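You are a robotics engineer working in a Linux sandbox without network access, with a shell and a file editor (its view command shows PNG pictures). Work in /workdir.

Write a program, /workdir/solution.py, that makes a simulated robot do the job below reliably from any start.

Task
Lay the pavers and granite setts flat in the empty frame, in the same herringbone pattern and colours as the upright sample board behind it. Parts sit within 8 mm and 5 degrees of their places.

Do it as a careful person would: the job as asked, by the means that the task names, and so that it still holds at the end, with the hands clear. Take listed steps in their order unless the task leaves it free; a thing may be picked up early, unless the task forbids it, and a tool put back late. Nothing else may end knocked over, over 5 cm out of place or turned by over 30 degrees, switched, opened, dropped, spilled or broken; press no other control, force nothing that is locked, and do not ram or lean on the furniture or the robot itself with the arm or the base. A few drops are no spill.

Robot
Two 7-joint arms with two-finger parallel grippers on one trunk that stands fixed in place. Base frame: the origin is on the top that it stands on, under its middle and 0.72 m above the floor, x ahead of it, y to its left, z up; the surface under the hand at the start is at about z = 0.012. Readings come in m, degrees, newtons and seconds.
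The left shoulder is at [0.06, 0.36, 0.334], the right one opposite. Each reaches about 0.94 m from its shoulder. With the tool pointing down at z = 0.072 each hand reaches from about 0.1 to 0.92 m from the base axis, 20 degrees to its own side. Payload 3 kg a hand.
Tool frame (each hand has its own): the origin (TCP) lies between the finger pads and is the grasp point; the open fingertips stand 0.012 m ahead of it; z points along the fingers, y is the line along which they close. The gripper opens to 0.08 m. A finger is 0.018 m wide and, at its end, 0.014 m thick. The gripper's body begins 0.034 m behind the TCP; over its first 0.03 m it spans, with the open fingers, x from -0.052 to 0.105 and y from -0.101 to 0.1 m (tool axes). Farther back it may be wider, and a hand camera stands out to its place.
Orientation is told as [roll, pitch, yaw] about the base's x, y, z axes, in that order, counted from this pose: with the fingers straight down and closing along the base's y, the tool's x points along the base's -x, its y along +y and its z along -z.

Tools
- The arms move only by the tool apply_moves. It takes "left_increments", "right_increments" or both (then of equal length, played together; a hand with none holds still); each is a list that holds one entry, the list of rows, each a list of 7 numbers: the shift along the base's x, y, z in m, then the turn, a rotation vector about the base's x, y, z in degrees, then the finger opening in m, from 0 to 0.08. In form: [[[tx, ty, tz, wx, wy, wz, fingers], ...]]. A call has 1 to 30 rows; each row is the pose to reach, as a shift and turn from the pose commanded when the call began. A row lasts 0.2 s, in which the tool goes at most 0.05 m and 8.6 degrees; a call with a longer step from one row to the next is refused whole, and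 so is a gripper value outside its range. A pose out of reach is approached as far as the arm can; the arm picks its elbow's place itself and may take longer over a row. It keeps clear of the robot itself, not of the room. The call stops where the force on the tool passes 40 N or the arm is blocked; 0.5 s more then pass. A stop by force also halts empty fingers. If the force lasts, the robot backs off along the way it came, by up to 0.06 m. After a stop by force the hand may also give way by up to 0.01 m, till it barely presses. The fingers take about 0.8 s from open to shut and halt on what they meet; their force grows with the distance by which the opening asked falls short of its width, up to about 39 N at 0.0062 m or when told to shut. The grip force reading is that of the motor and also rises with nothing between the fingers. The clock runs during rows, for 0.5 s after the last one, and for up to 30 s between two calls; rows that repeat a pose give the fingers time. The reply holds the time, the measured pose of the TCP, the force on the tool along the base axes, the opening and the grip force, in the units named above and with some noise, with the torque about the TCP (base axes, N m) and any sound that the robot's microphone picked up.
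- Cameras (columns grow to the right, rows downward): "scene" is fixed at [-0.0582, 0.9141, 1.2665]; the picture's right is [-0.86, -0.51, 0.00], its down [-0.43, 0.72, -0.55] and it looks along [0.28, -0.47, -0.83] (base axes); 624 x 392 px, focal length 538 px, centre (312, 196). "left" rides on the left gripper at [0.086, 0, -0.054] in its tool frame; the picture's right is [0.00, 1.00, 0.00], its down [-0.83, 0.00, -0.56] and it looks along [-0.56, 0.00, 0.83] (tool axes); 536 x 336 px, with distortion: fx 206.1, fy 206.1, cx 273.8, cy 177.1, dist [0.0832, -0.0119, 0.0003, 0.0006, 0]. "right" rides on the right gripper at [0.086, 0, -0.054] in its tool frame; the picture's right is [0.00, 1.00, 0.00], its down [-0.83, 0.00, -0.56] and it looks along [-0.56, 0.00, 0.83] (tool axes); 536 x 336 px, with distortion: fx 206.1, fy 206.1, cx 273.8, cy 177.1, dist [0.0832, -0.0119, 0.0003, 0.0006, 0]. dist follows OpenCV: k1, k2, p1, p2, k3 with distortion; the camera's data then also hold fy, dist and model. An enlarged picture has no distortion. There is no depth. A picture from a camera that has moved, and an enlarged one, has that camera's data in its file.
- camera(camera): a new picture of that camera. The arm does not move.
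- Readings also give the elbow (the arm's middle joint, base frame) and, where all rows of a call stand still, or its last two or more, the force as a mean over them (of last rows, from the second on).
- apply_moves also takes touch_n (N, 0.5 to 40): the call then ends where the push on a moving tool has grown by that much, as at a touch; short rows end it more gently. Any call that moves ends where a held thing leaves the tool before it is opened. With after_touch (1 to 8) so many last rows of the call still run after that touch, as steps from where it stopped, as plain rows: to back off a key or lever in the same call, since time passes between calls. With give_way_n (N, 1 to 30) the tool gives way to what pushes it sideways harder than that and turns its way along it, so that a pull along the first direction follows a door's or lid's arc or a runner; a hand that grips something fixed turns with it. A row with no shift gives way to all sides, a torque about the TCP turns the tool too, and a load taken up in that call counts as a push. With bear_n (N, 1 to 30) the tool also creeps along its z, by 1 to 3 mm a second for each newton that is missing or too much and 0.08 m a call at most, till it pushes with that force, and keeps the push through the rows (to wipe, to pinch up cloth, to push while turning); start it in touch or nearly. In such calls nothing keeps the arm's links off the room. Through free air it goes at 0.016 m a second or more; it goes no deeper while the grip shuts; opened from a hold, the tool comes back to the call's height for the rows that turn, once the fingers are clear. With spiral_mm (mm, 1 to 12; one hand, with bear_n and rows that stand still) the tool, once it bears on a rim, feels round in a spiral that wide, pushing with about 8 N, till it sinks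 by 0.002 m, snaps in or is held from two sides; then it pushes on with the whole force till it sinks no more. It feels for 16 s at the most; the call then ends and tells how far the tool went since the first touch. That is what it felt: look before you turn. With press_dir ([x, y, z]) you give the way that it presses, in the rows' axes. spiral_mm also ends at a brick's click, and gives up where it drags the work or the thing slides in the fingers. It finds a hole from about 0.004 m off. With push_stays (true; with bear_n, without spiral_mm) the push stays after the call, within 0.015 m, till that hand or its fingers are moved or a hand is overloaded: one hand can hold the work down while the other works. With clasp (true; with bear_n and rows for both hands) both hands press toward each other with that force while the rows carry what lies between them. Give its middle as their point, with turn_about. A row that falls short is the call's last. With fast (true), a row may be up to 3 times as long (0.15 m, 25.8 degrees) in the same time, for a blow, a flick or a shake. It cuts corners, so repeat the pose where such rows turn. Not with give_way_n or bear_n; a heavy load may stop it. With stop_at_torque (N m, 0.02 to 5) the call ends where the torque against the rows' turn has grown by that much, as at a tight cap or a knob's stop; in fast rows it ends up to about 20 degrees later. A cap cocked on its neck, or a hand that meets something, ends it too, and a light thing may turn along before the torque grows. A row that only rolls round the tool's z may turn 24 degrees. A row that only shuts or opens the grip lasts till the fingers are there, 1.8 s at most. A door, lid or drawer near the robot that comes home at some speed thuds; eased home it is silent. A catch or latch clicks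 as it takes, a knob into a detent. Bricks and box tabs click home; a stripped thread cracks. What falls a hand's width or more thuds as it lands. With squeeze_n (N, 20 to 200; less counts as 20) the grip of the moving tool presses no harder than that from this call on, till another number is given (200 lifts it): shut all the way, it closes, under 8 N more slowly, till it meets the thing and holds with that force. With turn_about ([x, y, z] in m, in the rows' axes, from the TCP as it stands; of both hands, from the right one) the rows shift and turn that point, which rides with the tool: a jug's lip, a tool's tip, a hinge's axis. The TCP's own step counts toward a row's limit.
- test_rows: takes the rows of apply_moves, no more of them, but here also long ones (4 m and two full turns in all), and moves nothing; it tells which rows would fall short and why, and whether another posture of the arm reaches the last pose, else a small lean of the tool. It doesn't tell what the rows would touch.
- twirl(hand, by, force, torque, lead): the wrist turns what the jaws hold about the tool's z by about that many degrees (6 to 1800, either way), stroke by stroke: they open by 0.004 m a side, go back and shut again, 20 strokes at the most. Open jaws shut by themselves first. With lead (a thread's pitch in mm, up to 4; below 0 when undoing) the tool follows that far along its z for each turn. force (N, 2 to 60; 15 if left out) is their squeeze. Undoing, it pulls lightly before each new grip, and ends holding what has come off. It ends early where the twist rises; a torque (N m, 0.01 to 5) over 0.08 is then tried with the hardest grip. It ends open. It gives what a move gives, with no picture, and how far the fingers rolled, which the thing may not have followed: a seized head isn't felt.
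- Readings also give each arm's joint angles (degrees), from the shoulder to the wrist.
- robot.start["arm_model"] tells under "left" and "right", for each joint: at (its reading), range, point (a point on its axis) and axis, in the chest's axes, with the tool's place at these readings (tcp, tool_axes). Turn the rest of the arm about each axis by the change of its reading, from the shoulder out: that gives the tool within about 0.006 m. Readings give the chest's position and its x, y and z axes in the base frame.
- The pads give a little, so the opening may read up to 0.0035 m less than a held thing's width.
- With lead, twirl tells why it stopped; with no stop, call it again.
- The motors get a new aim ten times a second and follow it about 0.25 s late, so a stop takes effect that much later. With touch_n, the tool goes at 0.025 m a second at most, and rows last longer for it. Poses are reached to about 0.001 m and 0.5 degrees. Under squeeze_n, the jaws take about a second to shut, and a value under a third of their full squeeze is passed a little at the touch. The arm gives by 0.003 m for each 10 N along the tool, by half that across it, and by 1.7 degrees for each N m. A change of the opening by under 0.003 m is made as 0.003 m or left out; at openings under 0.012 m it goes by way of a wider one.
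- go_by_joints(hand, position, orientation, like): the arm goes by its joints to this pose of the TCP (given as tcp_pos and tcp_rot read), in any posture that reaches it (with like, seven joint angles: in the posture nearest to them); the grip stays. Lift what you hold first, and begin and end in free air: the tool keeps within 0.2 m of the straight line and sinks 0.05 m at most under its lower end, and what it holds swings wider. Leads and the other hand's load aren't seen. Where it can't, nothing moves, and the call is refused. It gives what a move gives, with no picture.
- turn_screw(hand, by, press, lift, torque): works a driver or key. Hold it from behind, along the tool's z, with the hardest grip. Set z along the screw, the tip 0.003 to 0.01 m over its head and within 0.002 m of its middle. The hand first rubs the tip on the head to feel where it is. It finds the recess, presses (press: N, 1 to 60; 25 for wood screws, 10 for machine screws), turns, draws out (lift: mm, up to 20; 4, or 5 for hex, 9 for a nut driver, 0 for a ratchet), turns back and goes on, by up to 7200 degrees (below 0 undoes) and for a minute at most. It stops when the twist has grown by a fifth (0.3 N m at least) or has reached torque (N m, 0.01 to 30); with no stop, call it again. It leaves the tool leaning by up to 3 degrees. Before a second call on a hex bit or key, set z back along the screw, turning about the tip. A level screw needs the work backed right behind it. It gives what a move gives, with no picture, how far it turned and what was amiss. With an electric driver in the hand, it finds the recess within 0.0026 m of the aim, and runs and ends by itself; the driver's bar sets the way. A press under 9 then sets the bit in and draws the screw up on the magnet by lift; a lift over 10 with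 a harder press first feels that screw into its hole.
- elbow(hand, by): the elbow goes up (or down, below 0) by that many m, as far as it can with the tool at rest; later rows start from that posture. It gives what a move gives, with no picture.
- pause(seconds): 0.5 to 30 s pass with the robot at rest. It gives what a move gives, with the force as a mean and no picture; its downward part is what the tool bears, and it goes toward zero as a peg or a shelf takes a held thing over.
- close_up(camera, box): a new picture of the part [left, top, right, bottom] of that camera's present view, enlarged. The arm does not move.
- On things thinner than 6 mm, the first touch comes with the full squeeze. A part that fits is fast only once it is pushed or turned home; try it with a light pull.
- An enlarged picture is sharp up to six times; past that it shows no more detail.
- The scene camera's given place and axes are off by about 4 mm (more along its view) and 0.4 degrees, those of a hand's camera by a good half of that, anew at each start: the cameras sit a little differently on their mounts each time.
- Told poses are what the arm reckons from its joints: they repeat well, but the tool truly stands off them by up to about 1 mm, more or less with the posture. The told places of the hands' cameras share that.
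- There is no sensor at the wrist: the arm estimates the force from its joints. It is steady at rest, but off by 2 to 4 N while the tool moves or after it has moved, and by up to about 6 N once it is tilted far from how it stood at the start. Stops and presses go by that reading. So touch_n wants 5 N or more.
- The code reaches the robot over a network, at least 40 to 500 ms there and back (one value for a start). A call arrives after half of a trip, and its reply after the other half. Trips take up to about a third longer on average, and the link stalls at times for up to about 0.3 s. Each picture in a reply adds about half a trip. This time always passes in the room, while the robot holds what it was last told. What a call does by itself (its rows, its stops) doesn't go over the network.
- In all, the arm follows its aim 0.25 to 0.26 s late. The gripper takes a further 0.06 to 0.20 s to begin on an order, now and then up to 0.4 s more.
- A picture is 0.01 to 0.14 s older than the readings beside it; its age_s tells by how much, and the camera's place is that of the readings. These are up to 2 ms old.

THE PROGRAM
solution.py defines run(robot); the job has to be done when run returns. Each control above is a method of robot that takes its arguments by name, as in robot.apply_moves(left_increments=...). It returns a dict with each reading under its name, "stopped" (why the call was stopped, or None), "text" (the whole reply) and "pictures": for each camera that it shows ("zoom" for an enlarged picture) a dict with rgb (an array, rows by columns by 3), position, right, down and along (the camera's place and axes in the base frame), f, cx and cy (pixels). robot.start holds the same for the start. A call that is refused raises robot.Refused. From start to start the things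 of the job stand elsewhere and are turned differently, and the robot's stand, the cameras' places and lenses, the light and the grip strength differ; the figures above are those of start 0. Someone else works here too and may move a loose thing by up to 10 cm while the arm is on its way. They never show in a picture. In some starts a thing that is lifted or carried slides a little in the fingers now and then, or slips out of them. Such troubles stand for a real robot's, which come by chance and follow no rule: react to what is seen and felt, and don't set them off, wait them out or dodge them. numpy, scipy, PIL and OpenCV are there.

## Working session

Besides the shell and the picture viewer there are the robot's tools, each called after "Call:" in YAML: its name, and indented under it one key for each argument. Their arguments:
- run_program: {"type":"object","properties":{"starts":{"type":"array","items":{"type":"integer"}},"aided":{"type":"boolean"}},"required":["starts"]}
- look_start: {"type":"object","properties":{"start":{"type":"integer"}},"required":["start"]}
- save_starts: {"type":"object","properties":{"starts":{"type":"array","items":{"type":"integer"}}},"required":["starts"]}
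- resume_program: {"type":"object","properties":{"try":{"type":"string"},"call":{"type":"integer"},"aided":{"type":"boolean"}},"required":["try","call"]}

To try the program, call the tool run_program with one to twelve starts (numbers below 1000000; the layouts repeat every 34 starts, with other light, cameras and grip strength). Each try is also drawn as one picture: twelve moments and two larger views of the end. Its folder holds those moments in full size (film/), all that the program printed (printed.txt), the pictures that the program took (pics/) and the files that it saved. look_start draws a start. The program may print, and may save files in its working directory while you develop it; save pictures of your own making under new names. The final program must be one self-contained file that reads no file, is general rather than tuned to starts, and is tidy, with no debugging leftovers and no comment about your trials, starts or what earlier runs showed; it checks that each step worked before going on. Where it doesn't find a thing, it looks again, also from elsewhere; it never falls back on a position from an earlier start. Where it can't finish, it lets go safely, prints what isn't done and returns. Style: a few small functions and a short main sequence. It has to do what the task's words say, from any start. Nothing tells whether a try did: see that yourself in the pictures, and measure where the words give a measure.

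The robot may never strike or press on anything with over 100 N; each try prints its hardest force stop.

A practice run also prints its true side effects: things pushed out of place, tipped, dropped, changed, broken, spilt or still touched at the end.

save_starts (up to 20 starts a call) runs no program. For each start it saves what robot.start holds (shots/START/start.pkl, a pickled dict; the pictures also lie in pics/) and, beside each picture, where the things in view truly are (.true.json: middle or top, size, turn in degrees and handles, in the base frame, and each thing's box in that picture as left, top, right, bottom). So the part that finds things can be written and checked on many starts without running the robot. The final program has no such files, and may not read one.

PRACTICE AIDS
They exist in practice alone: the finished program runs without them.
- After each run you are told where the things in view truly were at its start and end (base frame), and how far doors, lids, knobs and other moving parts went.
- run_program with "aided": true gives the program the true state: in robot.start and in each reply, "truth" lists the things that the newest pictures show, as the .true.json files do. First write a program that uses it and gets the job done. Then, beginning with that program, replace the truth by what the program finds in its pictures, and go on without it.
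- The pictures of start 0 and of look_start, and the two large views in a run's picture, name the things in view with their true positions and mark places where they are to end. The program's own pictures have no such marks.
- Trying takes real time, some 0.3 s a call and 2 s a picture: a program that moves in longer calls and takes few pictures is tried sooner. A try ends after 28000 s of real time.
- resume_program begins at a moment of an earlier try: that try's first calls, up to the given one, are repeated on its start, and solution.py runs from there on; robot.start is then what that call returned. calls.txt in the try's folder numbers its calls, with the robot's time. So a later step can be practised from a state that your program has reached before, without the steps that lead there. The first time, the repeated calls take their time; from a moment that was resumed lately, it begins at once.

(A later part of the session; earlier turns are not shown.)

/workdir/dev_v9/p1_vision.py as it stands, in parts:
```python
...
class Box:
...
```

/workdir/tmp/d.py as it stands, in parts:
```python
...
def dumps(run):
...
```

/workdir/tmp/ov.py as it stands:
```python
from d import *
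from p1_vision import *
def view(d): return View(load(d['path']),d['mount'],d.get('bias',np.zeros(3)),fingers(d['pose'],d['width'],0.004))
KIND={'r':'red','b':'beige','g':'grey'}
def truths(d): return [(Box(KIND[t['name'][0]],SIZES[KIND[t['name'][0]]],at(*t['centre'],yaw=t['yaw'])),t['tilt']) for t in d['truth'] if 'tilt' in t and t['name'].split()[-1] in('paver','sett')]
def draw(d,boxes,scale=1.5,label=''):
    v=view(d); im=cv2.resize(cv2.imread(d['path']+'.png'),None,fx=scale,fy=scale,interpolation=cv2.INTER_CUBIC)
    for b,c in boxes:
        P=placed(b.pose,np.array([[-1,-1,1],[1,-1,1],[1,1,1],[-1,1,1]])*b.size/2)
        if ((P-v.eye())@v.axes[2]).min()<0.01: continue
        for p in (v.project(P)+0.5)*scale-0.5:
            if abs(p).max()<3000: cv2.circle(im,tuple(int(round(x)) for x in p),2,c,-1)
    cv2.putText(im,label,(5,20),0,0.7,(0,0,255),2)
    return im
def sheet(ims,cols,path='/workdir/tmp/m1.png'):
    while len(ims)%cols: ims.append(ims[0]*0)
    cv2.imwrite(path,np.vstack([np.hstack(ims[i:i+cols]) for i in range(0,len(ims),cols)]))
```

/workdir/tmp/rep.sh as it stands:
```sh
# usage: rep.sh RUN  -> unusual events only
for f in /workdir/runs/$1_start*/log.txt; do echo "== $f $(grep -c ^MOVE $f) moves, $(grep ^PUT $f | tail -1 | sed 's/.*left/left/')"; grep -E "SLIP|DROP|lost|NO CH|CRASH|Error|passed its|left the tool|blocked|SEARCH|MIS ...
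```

```bash
cd /workdir && cp -r dev dev_v10; for s in 26 162 196; do echo "=== $s"; awk '/^CHOOSE rake/{p=1} p{print} /^PUT/{p=0}' runs/032_start$s/log.txt | grep -vE "kept [rg]|^MOVE" | cut -c1-175 | head -22; grep -E "^CHOOSE" runs/032_start$s/log.txt | awk '{print $2}' | sort | uniq -c | tr '\n' ' '; echo; done
```

```text
=== 26
CHOOSE rake left beige [0.6507 0.2848 0.015 0 0 5.834] grip [0.0076 -0.076 -0.0181 15 0 90] 0.014 4.92 to [0.5907 0.3448 0.015 0 0 5.834]
  left to [0.7227 0.3276 0.1174 0 -15 -84.17] 0.07 err [-0.5635 0.1735 0.3667 0.1 0.2 -0.1339] w 0.0698 [-0.6, 0.8, 0.2]  469.2
  picture 64
  kept beige [0.6518 0.2846 0.015 0 0 5.063] 0.78 TRUE [0.8 1.6 0.  0.1] t0
  left to [0.7261 0.3074 0.046 -0 -15 -84.94] 0.014 err [-0.2941 -0.5748 0.1452 -0.1 -0.2 -0.2628] w 0.0137 [0.5, 0.7, 2.1]  471.9
  left to [0.7265 0.3032 0.0305 -0 -15 -84.94] 0.014 err [0.3404 0.0501 -0.2 -0.1 -0.2 -0.2628] w 0.0137 [0.0, 1.5, 2.2]  474.5
  left to [0.7048 0.3013 0.0305 -0.0121 -15.02 -84.97] 0.014 err [0.2643 0.1723 -0.0757 -0.0879 -0.1757 -0.2309] w 0.0137 [1.1, 1.7, 0.9]  479.7
  left to [0.683 0.2994 0.0305 -0.0043 -15.01 -84.95] 0.014 err [0.2562 -0.1955 0.4086 -0.0957 -0.1914 -0.2516] w 0.0137 [3.2, 2.2, 0.4]  484.9
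  left to [0.6711 0.2983 0.0305 0 -15 -84.94] 0.014 err [0.8427 -0.5416 0.4 -0.2 0.2 0.2372] w 0.0137 [2.1, 1.7, 1.5]  488.1
  left to [0.7265 0.3032 0.0305 -0 -15 -84.94] 0.014 err [-0.1596 -0.2499 -0.3 0.1 -0 0.0372] w 0.0137 [0.2, 1.1, 2.4]  489.3
  left to [0.7265 0.3032 0.13 0.02 -15 -84.93] 0.014 err [-0.3277 -0.1999 0 0.18 -0 0.0297] w 0.0137 [-0.1, 1.5, -0.6]  490.9
  left to [0.7265 0.3032 0.13 0.056 -15 -84.92] 0.08 err [-0.3277 -0.2999 -0.2 0.144 0 0.0238] w 0.0796 [-0.1, 1.5, -0.6]  492.6
  picture 65
PUT beige [-0.8796 -65.36 0 0 0 -0.7711] True left 6
     18 carry       1 drag       1 rake 
=== 162
CHOOSE rake left beige [0.6505 0.2841 0.015 0 0 5.293] grip [0.0076 -0.076 -0.0181 15 0 90] 0.014 4.92 to [0.5905 0.3441 0.015 0 0 5.293]
  left to [0.723 0.3262 0.1174 0 -15 -84.71] 0.07 err [-0.0366 0.4741 -0.1333 -0.1 -0.1 0.1074] w 0.0699 [-1.0, -1.2, -1.0]  585.9
  picture 79
  kept beige [0.6519 0.2836 0.015 0 0 5.461] 0.79 TRUE [0.9 0.6 0.  0.5] t0
  left to [0.726 0.3069 0.046 0 -15 -84.54] 0.014 err [-0.3037 0.0066 0.0452 -0.2 -0.1 0.0391] w 0.0144 [-1.7, -0.8, -1.2]  588.8
  left to [0.7264 0.3028 0.0305 0 -15 -84.54] 0.014 err [0.3022 0.129 -0.1 -0.2 -0.1 0.0391] w 0.0144 [0.2, 0.0, -0.5]  591.5
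  left to [0.7048 0.3007 0.0305 -0.0243 -15.01 -84.53] 0.014 err [0.6053 0.3821 0.2121 -0.1757 -0.0879 0.0344] w 0.0142 [0.0, -1.3, -0.3]  596.7
  left to [0.6832 0.2987 0.0305 -0.0086 -15 -84.54] 0.014 err [0.5689 -0.439 0.5043 -0.1914 -0.0957 0.0374] w 0.0142 [1.4, 1.2, -2.8]  602.0
  left to [0.6713 0.2975 0.0305 -0 -15 -84.54] 0.014 err [0.0854 -0.0051 -0.1 0.3 -0.1 -0.0609] w 0.0142 [1.2, 1.3, -2.9]  605.2
  left to [0.7264 0.3028 0.0305 0 -15 -84.54] 0.014 err [-0.3978 -0.271 -0.5 0.1 -0 -0.0609] w 0.0144 [1.3, -1.0, -1.0]  606.5
  left to [0.7263 0.3027 0.13 0.02 -15 -84.55] 0.014 err [-0.4182 0.1832 0.3 0.08 -0 -0.0487] w 0.0144 [-0.7, -0.8, -1.1]  607.9
  left to [0.7263 0.3027 0.1301 0.036 -15 -84.56] 0.08 err [-0.3182 0.0832 -0.06 0.064 -0 -0.039] w 0.08 [-0.7, -0.8, -1.2]  609.7
  picture 80
  kept beige [0.6012 0.2788 0.015 0 0 6.195] 0.85 TRUE [0.2 0.8 0.  0.2] t0
PUT beige [4.628 -65.99 0 0 0 0.9023] True left 6
     19 carry       1 drag       1 rake 
=== 196
CHOOSE rake left beige [0.6514 0.2838 0.015 0 0 5.903] grip [0.0076 -0.076 -0.0181 15 0 90] 0.014 4.92 to [0.5914 0.3438 0.015 0 0 5.903]
  left to [0.7233 0.3267 0.1174 0 -15 -84.1] 0.07 err [0.0655 -0.1128 -0.0333 0.2 0.1 -0.0031] w 0.07 [-0.5, 0.4, -1.5]  595.5
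  picture 71
  kept beige [0.6521 0.2839 0.015 0 0 5.63] 0.77 TRUE [1.1 0.9 0.  0.6] t0
  left to [0.7262 0.3074 0.046 -0 -15 -84.37] 0.014 err [-0.0801 -0.4972 -0.1548 -0.2 0.1 0.0702] w 0.0136 [-0.7, -0.3, -0.7]  598.3
  left to [0.7266 0.3033 0.0305 -0 -15 -84.37] 0.014 err [-0.3864 0.4239 0.4 -0.1 0.1 0.0702] w 0.0136 [-1.4, -1.1, 0.8]  601.0
  left to [0.7048 0.3012 0.0305 -0.012 -14.99 -84.36] 0.014 err [0.2916 -0.2847 0.152 -0.088 0.088 0.0617] w 0.0136 [0.8, -0.6, 0.5]  606.4
  left to [0.6831 0.299 0.0305 -0.004 -15 -84.37] 0.014 err [0.0923 0.3914 0.184 -0.096 0.096 0.0673] w 0.0136 [-0.2, -0.1, -0.4]  611.9
  left to [0.6723 0.2979 0.0305 -0 -15 -84.37] 0.014 err [0.6426 -0.1205 0 -0.1 0.1 0.0702] w 0.0136 [-0.6, 1.9, 1.6]  615.2
  left to [0.7266 0.3033 0.0305 -0 -15 -84.37] 0.014 err [-0.0864 -0.0761 0.4 -0.2 0.1 -0.0298] w 0.0136 [-2.2, 0.2, -1.6]  616.6
  left to [0.7266 0.3033 0.13 -0.04 -14.98 -84.38] 0.014 err [-0.3691 0.1391 -0.6 0.14 -0.02 -0.0239] w 0.0136 [0.3, 0.2, -1.6]  618.3
  left to [0.7266 0.3033 0.1299 -0.012 -14.98 -84.38] 0.08 err [-0.2691 -0.0609 0.12 0.112 -0.016 -0.0191] w 0.08 [-0.4, 0.2, -1.6]  620.6
  picture 72
  kept beige [0.6022 0.2782 0.015 0 0 6.871] 0.84 TRUE [0.2 0.2 0.  0.9] t0
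PUT beige [4.024 -66.31 0 0 0 0.9679] True left 6
     18 carry       1 rake 
```

```bash
cd /workdir && cat tmp/inject.txt && cat dev/p5_main.py tmp/inject.txt > dev/t_inject.py && python3 dev/build.py dev/t_inject.py
```

```text
_put, _rng = put, np.random.default_rng()
def put(site, arm, part, load, goal):
    if arm.holds(part) and site.framed(goal[:3]) and _rng.random() < 0.25 and len(DROPS) < 5:
        start, end = (over(site, hand, part, load[0]) for hand in (arm.aim, holding_pose(goal, load[0])))
        way = arm.path([start, *route(site, start, end)], 0.02, 7.5)
        ks = [k for k in range(len(way) - 1) if clearance(way[k][None, :3] * (1, 1, 0) + (0, 0, 0.02), site.obstacles()) < 0.03] or [0]
        k = _rng.choice(ks); DROPS.append(k)
        arm.move(start, *way[:k + 1:3], way[k]); arm.move(way[k + 1], opening=0.06); arm.move(arm.aim, opening=0)
        arm.look(); log("DROP", part.kind, arm.pose, [(t["name"], t["centre"], t["yaw"], t["tilt"]) for t in TRUTH if "tilt" in t and t["name"][0] in "rbg" and all(np.linalg.norm(b.pose[:3] - t["centre"]) > 0.006 for b in site.parts)])
        return False
    return _put(site, arm, part, load, goal)
DROPS = []
1021 lines
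```

Call:
run_program:
  starts: [0,3,6,9]
  aided: true

```text
start 0: the program ran to its end; ended at 796 s after 573 calls; force stops 0; side effects: none; picture: runs/033_start0/film.png
truly, at the start (base frame, m): granite sett middle [0.221, 0.184, 0.015], turned 72.0 degrees; beige paver middle [0.586, -0.324, 0.015], turned -10.0 degrees; beige paver middle [0.595, -0.106, 0.015], turned 25.0 degrees; granite sett middle [0.254, 0.102, 0.015], turned -92.0 degrees; red paver middle [0.415, 0.505, 0.015], turned 1.0 degrees; red paver middle [0.639, 0.537, 0.015], turned -15.0 degrees; red paver middle [0.347, 0.405, 0.015], turned 30.0 degrees; red paver middle [0.451, -0.104, 0.015], turned -2.0 degrees; granite sett middle [0.199, 0.262, 0.015], turned -104.0 degrees; beige paver middle [0.375, 0.606, 0.015], turned -37.0 degrees; beige paver middle [0.557, 0.41, 0.015], turned 47.0 degrees; beige paver middle [0.586, -0.219, 0.015], turned -18.0 degrees; granite sett middle [0.235, 0.401, 0.015], turned -74.0 degrees; red paver middle [0.422, -0.29, 0.015], turned -7.0 degrees; red paver middle [0.299, -0.137, 0.015], turned -26.0 degrees; granite sett middle [0.25, -0.05, 0.015], turned -90.0 degrees
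truly, at the end (base frame, m): granite sett middle [0.503, 0.305, 0.027], turned 0.0 degrees; beige paver middle [0.478, 0.253, 0.027], turned 0.0 degrees; beige paver middle [0.373, 0.15, 0.027], turned 0.0 degrees; granite sett middle [0.35, 0.202, 0.027], turned -90.0 degrees; red paver middle [0.452, 0.176, 0.027], turned -90.0 degrees; red paver middle [0.504, 0.124, 0.027], turned -90.0 degrees; red paver middle [0.348, 0.074, 0.027], turned -91.0 degrees; red paver middle [0.35, 0.28, 0.027], turned 90.0 degrees; granite sett middle [0.452, -0.003, 0.027], turned 89.0 degrees; beige paver middle [0.427, 0.305, 0.027], turned 0.0 degrees; beige paver middle [0.477, 0.048, 0.027], turned 180.0 degrees; beige paver middle [0.426, 0.099, 0.027], turned 0.0 degrees; granite sett middle [0.503, 0.201, 0.027], turned -180.0 degrees; granite sett middle [0.349, -0.005, 0.027], turned -90.0 degrees; red paver middle [0.401, 0.228, 0.027], turned 91.0 degrees; red paver middle [0.4, 0.021, 0.027], turned -90.0 degrees
All parts are laid.

start 3: the program ran to its end; ended at 1624 s after 937 calls; force stops 1, the hardest at 54 N; side effects: none; picture: runs/033_start3/film.png
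truly, at the start (base frame, m): granite sett middle [0.236, 0.082, 0.015], turned -78.0 degrees; beige paver middle [0.562, -0.423, 0.015], turned 12.0 degrees; beige paver middle [0.541, -0.195, 0.015], turned 1.0 degrees; granite sett middle [0.254, 0.01, 0.015], turned -93.0 degrees; red paver middle [0.412, 0.402, 0.015], turned -8.0 degrees; red paver middle [0.572, 0.507, 0.015], turned 29.0 degrees; red paver middle [0.359, 0.3, 0.015], turned 9.0 degrees; red paver middle [0.377, -0.232, 0.015], turned 7.0 degrees; granite sett middle [0.23, 0.166, 0.015], turned -117.0 degrees; beige paver middle [0.404, 0.53, 0.015], turned 6.0 degrees; beige paver middle [0.634, 0.324, 0.015], turned -36.0 degrees; beige paver middle [0.561, -0.305, 0.015], turned -19.0 degrees; granite sett middle [0.21, -0.092, 0.015], turned -118.0 degrees; granite sett middle [0.232, 0.316, 0.015], turned 163.0 degrees; red paver middle [0.349, -0.395, 0.015], turned 6.0 degrees; red paver middle [0.364, -0.309, 0.015], turned 7.0 degrees
truly, at the end (base frame, m): granite sett middle [0.349, 0.102, 0.027], turned 180.0 degrees; beige paver middle [0.427, 0.206, 0.027], turned 0.0 degrees; beige paver middle [0.375, 0.051, 0.027], turned 0.0 degrees; granite sett middle [0.452, -0.104, 0.027], turned -88.0 degrees; red paver middle [0.452, 0.076, 0.027], turned -90.0 degrees; red paver middle [0.504, 0.025, 0.027], turned -90.0 degrees; red paver middle [0.349, 0.18, 0.027], turned 89.0 degrees; red paver middle [0.4, 0.128, 0.027], turned 90.0 degrees; granite sett middle [0.504, 0.102, 0.027], turned -180.0 degrees; beige paver middle [0.426, -0.001, 0.027], turned 0.0 degrees; beige paver middle [0.477, -0.051, 0.027], turned 0.0 degrees; beige paver middle [0.477, 0.153, 0.027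], turned 0.0 degrees; granite sett middle [0.503, 0.205, 0.027], turned -89.0 degrees; granite sett middle [0.35, -0.104, 0.027], turned 90.0 degrees; red paver middle [0.349, -0.027, 0.027], turned 90.0 degrees; red paver middle [0.401, -0.078, 0.027], turned 89.0 degrees
All parts are laid.

start 6: the program ran to its end; ended at 1157 s after 645 calls; force stops 0; side effects: none; picture: runs/033_start6/film.png
truly, at the start (base frame, m): granite sett middle [0.238, -0.007, 0.015], turned -107.0 degrees; beige paver middle [0.559, -0.518, 0.015], turned 106.0 degrees; beige paver middle [0.545, -0.291, 0.015], turned 5.0 degrees; granite sett middle [0.254, -0.084, 0.015], turned -179.0 degrees; red paver middle [0.502, 0.314, 0.015], turned 0.0 degrees; red paver middle [0.629, 0.334, 0.015], turned 18.0 degrees; red paver middle [0.422, 0.219, 0.015], turned -12.0 degrees; red paver middle [0.404, -0.317, 0.015], turned -4.0 degrees; granite sett middle [0.269, 0.068, 0.015], turned -98.0 degrees; beige paver middle [0.409, 0.435, 0.015], turned -34.0 degrees; beige paver middle [0.633, 0.197, 0.015], turned 18.0 degrees; beige paver middle [0.583, -0.366, 0.015], turned -2.0 degrees; granite sett middle [0.235, -0.171, 0.015], turned 110.0 degrees; granite sett middle [0.213, 0.179, 0.015], turned -90.0 degrees; red paver middle [0.305, -0.51, 0.015], turned 27.0 degrees; red paver middle [0.444, -0.418, 0.015], turned 19.0 degrees
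truly, at the end (base frame, m): granite sett middle [0.502, -0.205, 0.027], turned -180.0 degrees; beige paver middle [0.426, 0.105, 0.027], turned 0.0 degrees; beige paver middle [0.426, -0.101, 0.027], turned 0.0 degrees; granite sett middle [0.452, -0.203, 0.027], turned 180.0 degrees; red paver middle [0.503, -0.076, 0.027], turned -90.0 degrees; red paver middle [0.401, -0.18, 0.027], turned -90.0 degrees; red paver middle [0.451, -0.025, 0.027], turned -90.0 degrees; red paver middle [0.348, -0.126, 0.027], turned -90.0 degrees; granite sett middle [0.35, -0.205, 0.027], turned -90.0 degrees; beige paver middle [0.477, 0.055, 0.027], turned 0.0 degrees; beige paver middle [0.477, -0.152, 0.027], turned 0.0 degrees; beige paver middle [0.374, -0.05, 0.027], turned -1.0 degrees; granite sett middle [0.503, 0.001, 0.027], turned 91.0 degrees; granite sett middle [0.347, 0.002, 0.027], turned 179.0 degrees; red paver middle [0.4, 0.028, 0.027], turned 90.0 degrees; red paver middle [0.348, 0.079, 0.027], turned 90.0 degrees
All parts are laid.

start 9: the program ran to its end; ended at 652 s after 389 calls; force stops 0; side effects: none; picture: runs/033_start9/film.png
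truly, at the start (base frame, m): granite sett middle [0.252, 0.095, 0.015], turned -73.0 degrees; beige paver middle [0.546, -0.416, 0.015], turned -25.0 degrees; beige paver middle [0.601, -0.189, 0.015], turned -18.0 degrees; granite sett middle [0.259, 0.007, 0.015], turned -73.0 degrees; red paver middle [0.318, 0.406, 0.015], turned 11.0 degrees; red paver middle [0.677, 0.429, 0.015], turned -34.0 degrees; red paver middle [0.373, 0.305, 0.015], turned 25.0 degrees; red paver middle [0.396, -0.219, 0.015], turned 7.0 degrees; granite sett middle [0.257, 0.169, 0.015], turned -96.0 degrees; beige paver middle [0.45, 0.507, 0.015], turned -25.0 degrees; beige paver middle [0.522, 0.363, 0.015], turned 100.0 degrees; beige paver middle [0.541, -0.276, 0.015], turned -3.0 degrees; granite sett middle [0.17, 0.038, 0.015], turned -123.0 degrees; granite sett middle [0.172, 0.186, 0.015], turned 166.0 degrees; red paver middle [0.346, -0.419, 0.015], turned 16.0 degrees; red paver middle [0.354, -0.323, 0.015], turned 12.0 degrees
truly, at the end (base frame, m): granite sett middle [0.252, 0.095, 0.015], turned -73.0 degrees; beige paver middle [0.546, -0.416, 0.015], turned -25.0 degrees; beige paver middle [0.601, -0.189, 0.015], turned -18.0 degrees; granite sett middle [0.259, 0.007, 0.015], turned -73.0 degrees; red paver middle [0.358, 0.425, 0.015], turned 10.0 degrees; red paver middle [0.502, 0.023, 0.027], turned -90.0 degrees; red paver middle [0.399, 0.126, 0.027], turned 89.0 degrees; red paver middle [0.451, 0.076, 0.027], turned 89.0 degrees; granite sett middle [0.257, 0.169, 0.015], turned -96.0 degrees; beige paver middle [0.45, 0.507, 0.015], turned -25.0 degrees; beige paver middle [0.427, 0.205, 0.027], turned 178.0 degrees; beige paver middle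 [0.477, 0.154, 0.027], turned 0.0 degrees; granite sett middle [0.502, 0.102, 0.027], turned -90.0 degrees; granite sett middle [0.395, 0.329, 0.015], turned 90.0 degrees; red paver middle [0.346, -0.419, 0.015], turned 16.0 degrees; red paver middle [0.353, 0.162, 0.039], turned -91.0 degrees
Not laid: grey, grey, grey, grey, red, red, red, beige, beige, beige
```

```bash
cd /workdir; grep -h "^DROP" runs/033_start*/log.txt | sed 's/DROP \(\w*\) \[[^]]*\]/\1/' | cut -c1-150; echo; bash tmp/rep.sh 033 200 40 | grep -A40 start9; bash tmp/rep.sh 033 150 70 | sed -n '/start3/,/start6/p' | grep -vE "^MISSING|SEARCH" | head -50
```

```text
red [('red paver', [0.373, -0.126, 0.015], -59.0, 0)]
beige [('beige paver', [0.461, 0.043, 0.027], 178.0, 0)]
beige [('beige paver', [0.495, 0.27, 0.027], 4.0, 43)]
beige [('beige paver', [0.389, 0.22, 0.057], 3.0, 0), ('beige paver', [0.495, 0.27, 0.027], 4.0, 43)]
beige [('beige paver', [0.427, 0.206, 0.027], 0.0, 0), ('beige paver', [0.441, -0.071, 0.027], 26.0, 0), ('red paver', [0.349, 0.18, 0.027], 89.0, 0),
beige [('beige paver', [0.427, 0.206, 0.027], 0.0, 0), ('beige paver', [0.375, 0.05, 0.027], 0.0, 0), ('red paver', [0.349, 0.18, 0.027], 89.0, 0), ('
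grey [('granite sett', [0.369, 0.212, 0.057], 122.0, 0)]
grey [('granite sett', [0.473, 0.002, 0.027], 177.0, 0)]
red [('red paver', [0.424, -0.13, 0.037], 86.0, 90)]
red [('red paver', [0.452, 0.19, 0.025], -3.0, 90)]
red [('red paver', [0.403, -0.236, 0.041], 21.0, 0)]
beige [('beige paver', [0.42, -0.135, 0.027], 1.0, 0)]
grey [('granite sett', [0.314, 0.193, 0.041], 171.0, 0)]
red [('red paver', [0.353, 0.162, 0.039], -91.0, 46)]

== /workdir/runs/033_start9/log.txt 11 moves, left 11
DROP grey [0.3195 0.1856 0.0915 0.1 -0.2 -14.2] [('granite sett', [0.314, 0.193, 0.041], 171.0, 0)]
SLIPPED [0.3195 0.1856 0.0915 0.1 -0.2 -14.2] 0.0
  SEARCH grey 0.03 [0.3127 0.1927 0.0413 0.388 -1.038 -189.3] 0.72 TRUE [-1.3 -0.3  0.3 -0.3] t0
  SEARCH grey 0.05 [0.314 0.1935 0.0385 -28.46 -2.937 81.89] 0.5 TRUE [  0.    0.5  -2.5 -89.1] t0
MISSING [] []
MOVE clearings
DROP red [0.3743 0.1781 0.0909 -0.1 0.1 -90] [('red paver', [0.353, 0.162, 0.039], -91.0, 46)]
SLIPPED [0.3743 0.1781 0.0909 -0.1 0.1 -90] 0.0
  lost red [0.3508 0.1634 0.027 0 0 82.88] 0.49 TRUE [ -2.2   1.4 -12.   -6.1] t46
  SEARCH red 0.03 [0.3521 0.1621 0.0392 -45.76 0.6854 89.04] 0.63 TRUE [-0.9  0.1  0.2  0. ] t46
  SEARCH red 0.05 [0.3508 0.1608 0.0237 31.36 -2.49 -89.13] 0.48 TRUE [ -2.2  -1.2 -15.3   1.9] t46
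MISSING [] []
MOVE shifts
NO CHOICE [('beige', [0.546, -0.415, 0.015, 0.0, 0.0, -25.042]), ('beige', [0.599, -0.187, 0.015, 0.0, 0.0, -18.295]), ('grey', [0.251, 0.094, 0.015, 0.0, 0.0, 16.81]), ('grey', [0.259, 0.006, 0.015, 
NO CHOICE [('red', [0.345, -0.419, 0.015, 0.0, 0.0, 15.981]), ('beige', [0.546, -0.415, 0.015, 0.0, 0.0, -24.787]), ('beige', [0.6, -0.188, 0.015, 0.0, 0.0, -18.436]), ('grey', [0.258, 0.007, 0.015, 0
NO CHOICE [('red', [0.345, -0.418, 0.015, 0.0, 0.0, 16.003]), ('beige', [0.6, -0.189, 0.015, 0.0, 0.0, -19.019]), ('beige', [0.546, -0.415, 0.015, 0.0, 0.0, -25.315]), ('grey', [0.259, 0.006, 0.015, 0
NO CHOICE [('red', [0.345, -0.419, 0.015, 0.0, 0.0, 16.099]), ('beige', [0.6, -0.189, 0.015, 0.0, 0.0, -18.576]), ('beige', [0.546, -0.415, 0.015, 0.0, 0.0, -25.185]), ('grey', [0.259, 0.006, 0.015, 0
  lost red [0.3507 0.1662 0.0392 -45.76 0.6854 89.22] 0.52 TRUE [-2.3  4.2  0.2  0.2] t46
== /workdir/runs/033_start3/log.txt 29 moves, left 0
DROP beige [0.4693 0.2526 0.0912 -0.1 0 -20.1] [('beige paver', [0.495, 0.27, 0.027], 4.0, 43)]
SLIPPED [0.4693 0.2526 0.0912 -0.1 0 -20.1] 0.0
  lost beige [0.4922 0.2575 0.0284 -43.2 0.6206 18.47] 0.28 TRUE [ -2.8 -12.5   1.4  14.5] t43
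DROP beige [0.3837 0.2037 0.0912 0 0 2] [('beige paver', [0.389, 0.22, 0.057], 3.0, 0), ('beige paver', [0.495, 0.27, 0.027], 4.0, 43)]
SLIPPED [0.3837 0.2037 0.0912 0 0 2] 0.0
  lost red [0.3484 0.1785 0.027 0 0 89.45] 0.48 TRUE [-0.6 -1.5  0.   0.5] t0
  lost beige [0.4297 0.2034 0.027 0 0 -9.296] 0.46 TRUE [ 2.7 -2.6  0.  -9.3] t0
DROP beige [0.4386 -0.1081 0.122 0 0 0.6] [('beige paver', [0.427, 0.206, 0.027], 0.0, 0), ('beige paver', [0.441, -0.071, 0.027], 26.0, 0), ('red pav
SLIPPED [0.4386 -0.1081 0.122 0 0 0.6] 0.0
  right to [0.4405 -0.0708 0.1222 0 0 26.45] 0 w 0.0203 [0.2, -0.2, -0.7] STOP 4  the held thing left the tool; the commanded pose is now the 659.4
SLIPPED [0.4405 -0.0714 0.1226 0 0 26.8] 0.0203
DROP beige [0.3742 0.05 0.1218 0 -0.1 0] [('beige paver', [0.427, 0.206, 0.027], 0.0, 0), ('beige paver', [0.375, 0.05, 0.027], 0.0, 0), ('red paver',
SLIPPED [0.3742 0.05 0.1218 0 -0.1 0] 0.0
  lost red [0.4109 0.0918 0.0564 7.926 -19.12 -67.06] 0.71 
  lost beige [0.3677 0.0562 0.054 -1.019 -35.3 1.828] 0.53 TRUE [-7.3  6.2 27.   1.8] t0
MOVE clearings
MOVE shifts
  lost beige [0.3688 0.0413 0.0543 -5.341 -34.13 -3.221] 0.64 TRUE [-6.2 -8.7 27.3 -3.2] t0
  lost red [0.4108 0.0905 0.0599 -4.155 -1.643 127.8] 0.61 
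NO CHOICE [('grey', [0.26, -0.186, 0.015, 0.0, 0.0, 21.742]), ('red', [0.349, -0.395, 0.015, 0.0, 0.0, 6.38]), ('grey', [0.232, 0.316, 0.015, 0.0, 0.0
NO CHOICE [('red', [0.365, -0.309, 0.015, 0.0, 0.0, 6.842]), ('red', [0.349, -0.395, 0.015, 0.0, 0.0, 6.211]), ('grey', [0.26, -0.186, 0.015, 0.0, 0.0
NO CHOICE [('red', [0.364, -0.308, 0.015, 0.0, 0.0, 7.125]), ('red', [0.349, -0.395, 0.015, 0.0, 0.0, 6.399]), ('grey', [0.259, -0.186, 0.015, 0.0, 0.
MOVE shifts
  left to [0.4956 0.2733 0.0505 0 0 -41.42] 0.014 w 0.014 [-1.4, 0.8, 1.9] STOP 4   passed its limit at 54 N (the readings 1120.0
  lost beige [0.4957 0.2767 0.015 0 0 -3.138] 0.49 TRUE [  0.7   3.7 -11.   -3.1] t35
MOVE clearings
  left to [0.5145 0.3298 0.0965 0 0 0.0501] 0 w 0.0162 [-2.1, 0.8, 1.5] STOP 6  the held thing left the tool; the commanded pose is now the  1162.4
SLIPPED [0.5108 0.3257 0.096 -5.2 -0.4 0.2] 0.0162
MOVE nudges
DROP grey [0.3747 0.2012 0.0912 -0.1 -0.1 119.1] [('granite sett', [0.369, 0.212, 0.057], 122.0, 0)]
SLIPPED [0.3747 0.2012 0.0912 -0.1 -0.1 119.1] 0.0
  lost red [0.3487 0.1766 0.027 0 0 90.98] 0.4 TRUE [-0.3 -3.4 -0.   2. ] t0
== /workdir/runs/033_start6/log.txt 26 moves, left 0
```

```bash
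cd /workdir/tmp && python3 - <<'E'
from ov import *
D=dumps('033_start9')
ims=[]
idx=[i for i,d in enumerate(D) if d['by']=='check'][-4:]
for i in idx:
    d=D[i]; ims.append(draw(d,[(Box(*p),(0,255,0)) for p in D[-1]['parts']],scale=0.8 if cv2.imread(d['path']+'.png').shape[1]>700 else 1.1,label=str(i)))
sheet(ims,2)
E
```

```text
(no output)
```

View /workdir/tmp/m1.png

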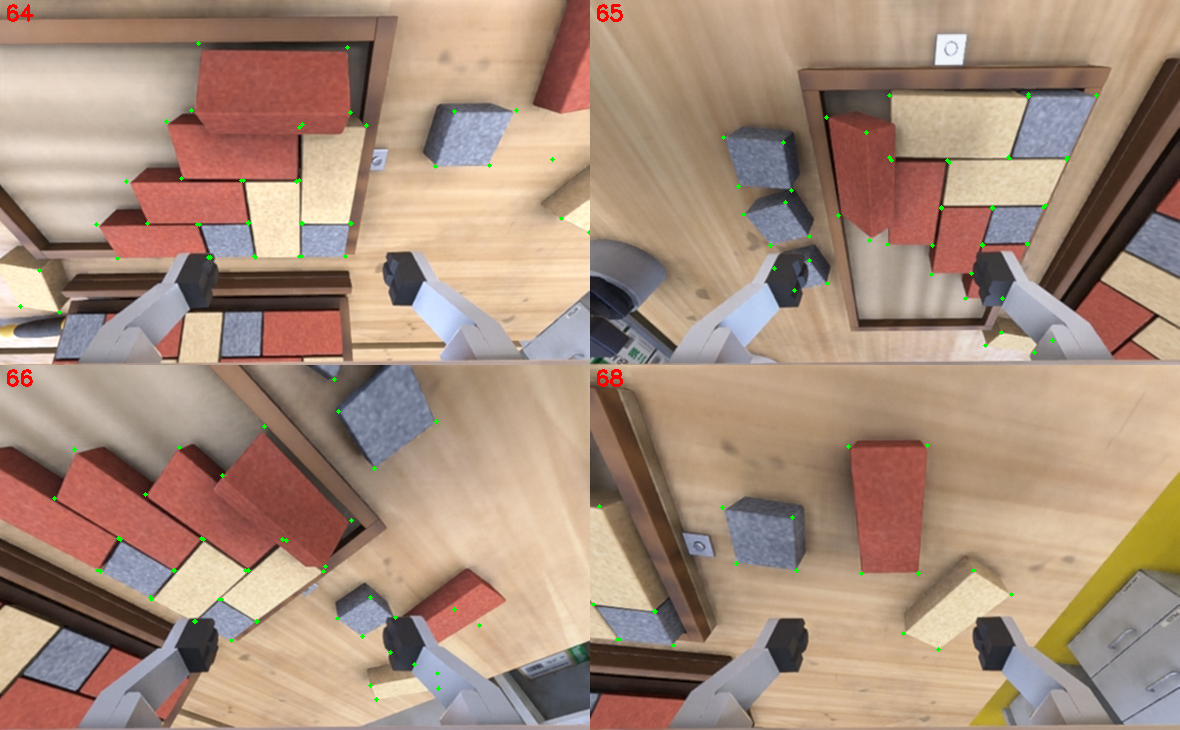

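```bash
cd /workdir && ls && wc -l dev/*.py
```

```text
__pycache__
dev
dev_v1
dev_v10
dev_v2
dev_v3
dev_v4
dev_v5
dev_v6
dev_v7
dev_v8
dev_v9
pics
runs
shots
solution.py
start0
tmp
   37 dev/build.py
  304 dev/p1_vision.py
   90 dev/p2_arm.py
  149 dev/p3_site.py
  389 dev/p4_steps.py
   52 dev/p5_main.py
   19 dev/t_drag.py
   28 dev/t_drag2.py
   40 dev/t_drag3.py
   66 dev/t_inject.py
   37 dev/t_rel.py
   63 dev/t_res.py
   18 dev/t_stuck.py
   10 dev/t_top.py
 1302 total
```

```bash
cd /workdir && python3 dev/build.py final && python3 -m py_compile solution.py && wc solution.py && awk 'length>120{print FILENAME": "FNR": "length}' solution.py; grep -n "log(" solution.py; python3 -m pyflakes solution.py 2>&1 | head
```

```text
958 lines
  958  5954 47688 solution.py
133:        r, g, b = np.log(picture["rgb"].astype(np.float32) + 8).transpose(2, 0, 1)
186:        edges = [np.log((s + 0.005) / (s + 0.15)) for s in steps]
266:    return np.log((step + 0.005) / (step + 0.15) * (0.15 + 0.85 * looks_like(part.kind, core))) @ weights
python3.13: No module named pyflakes
```

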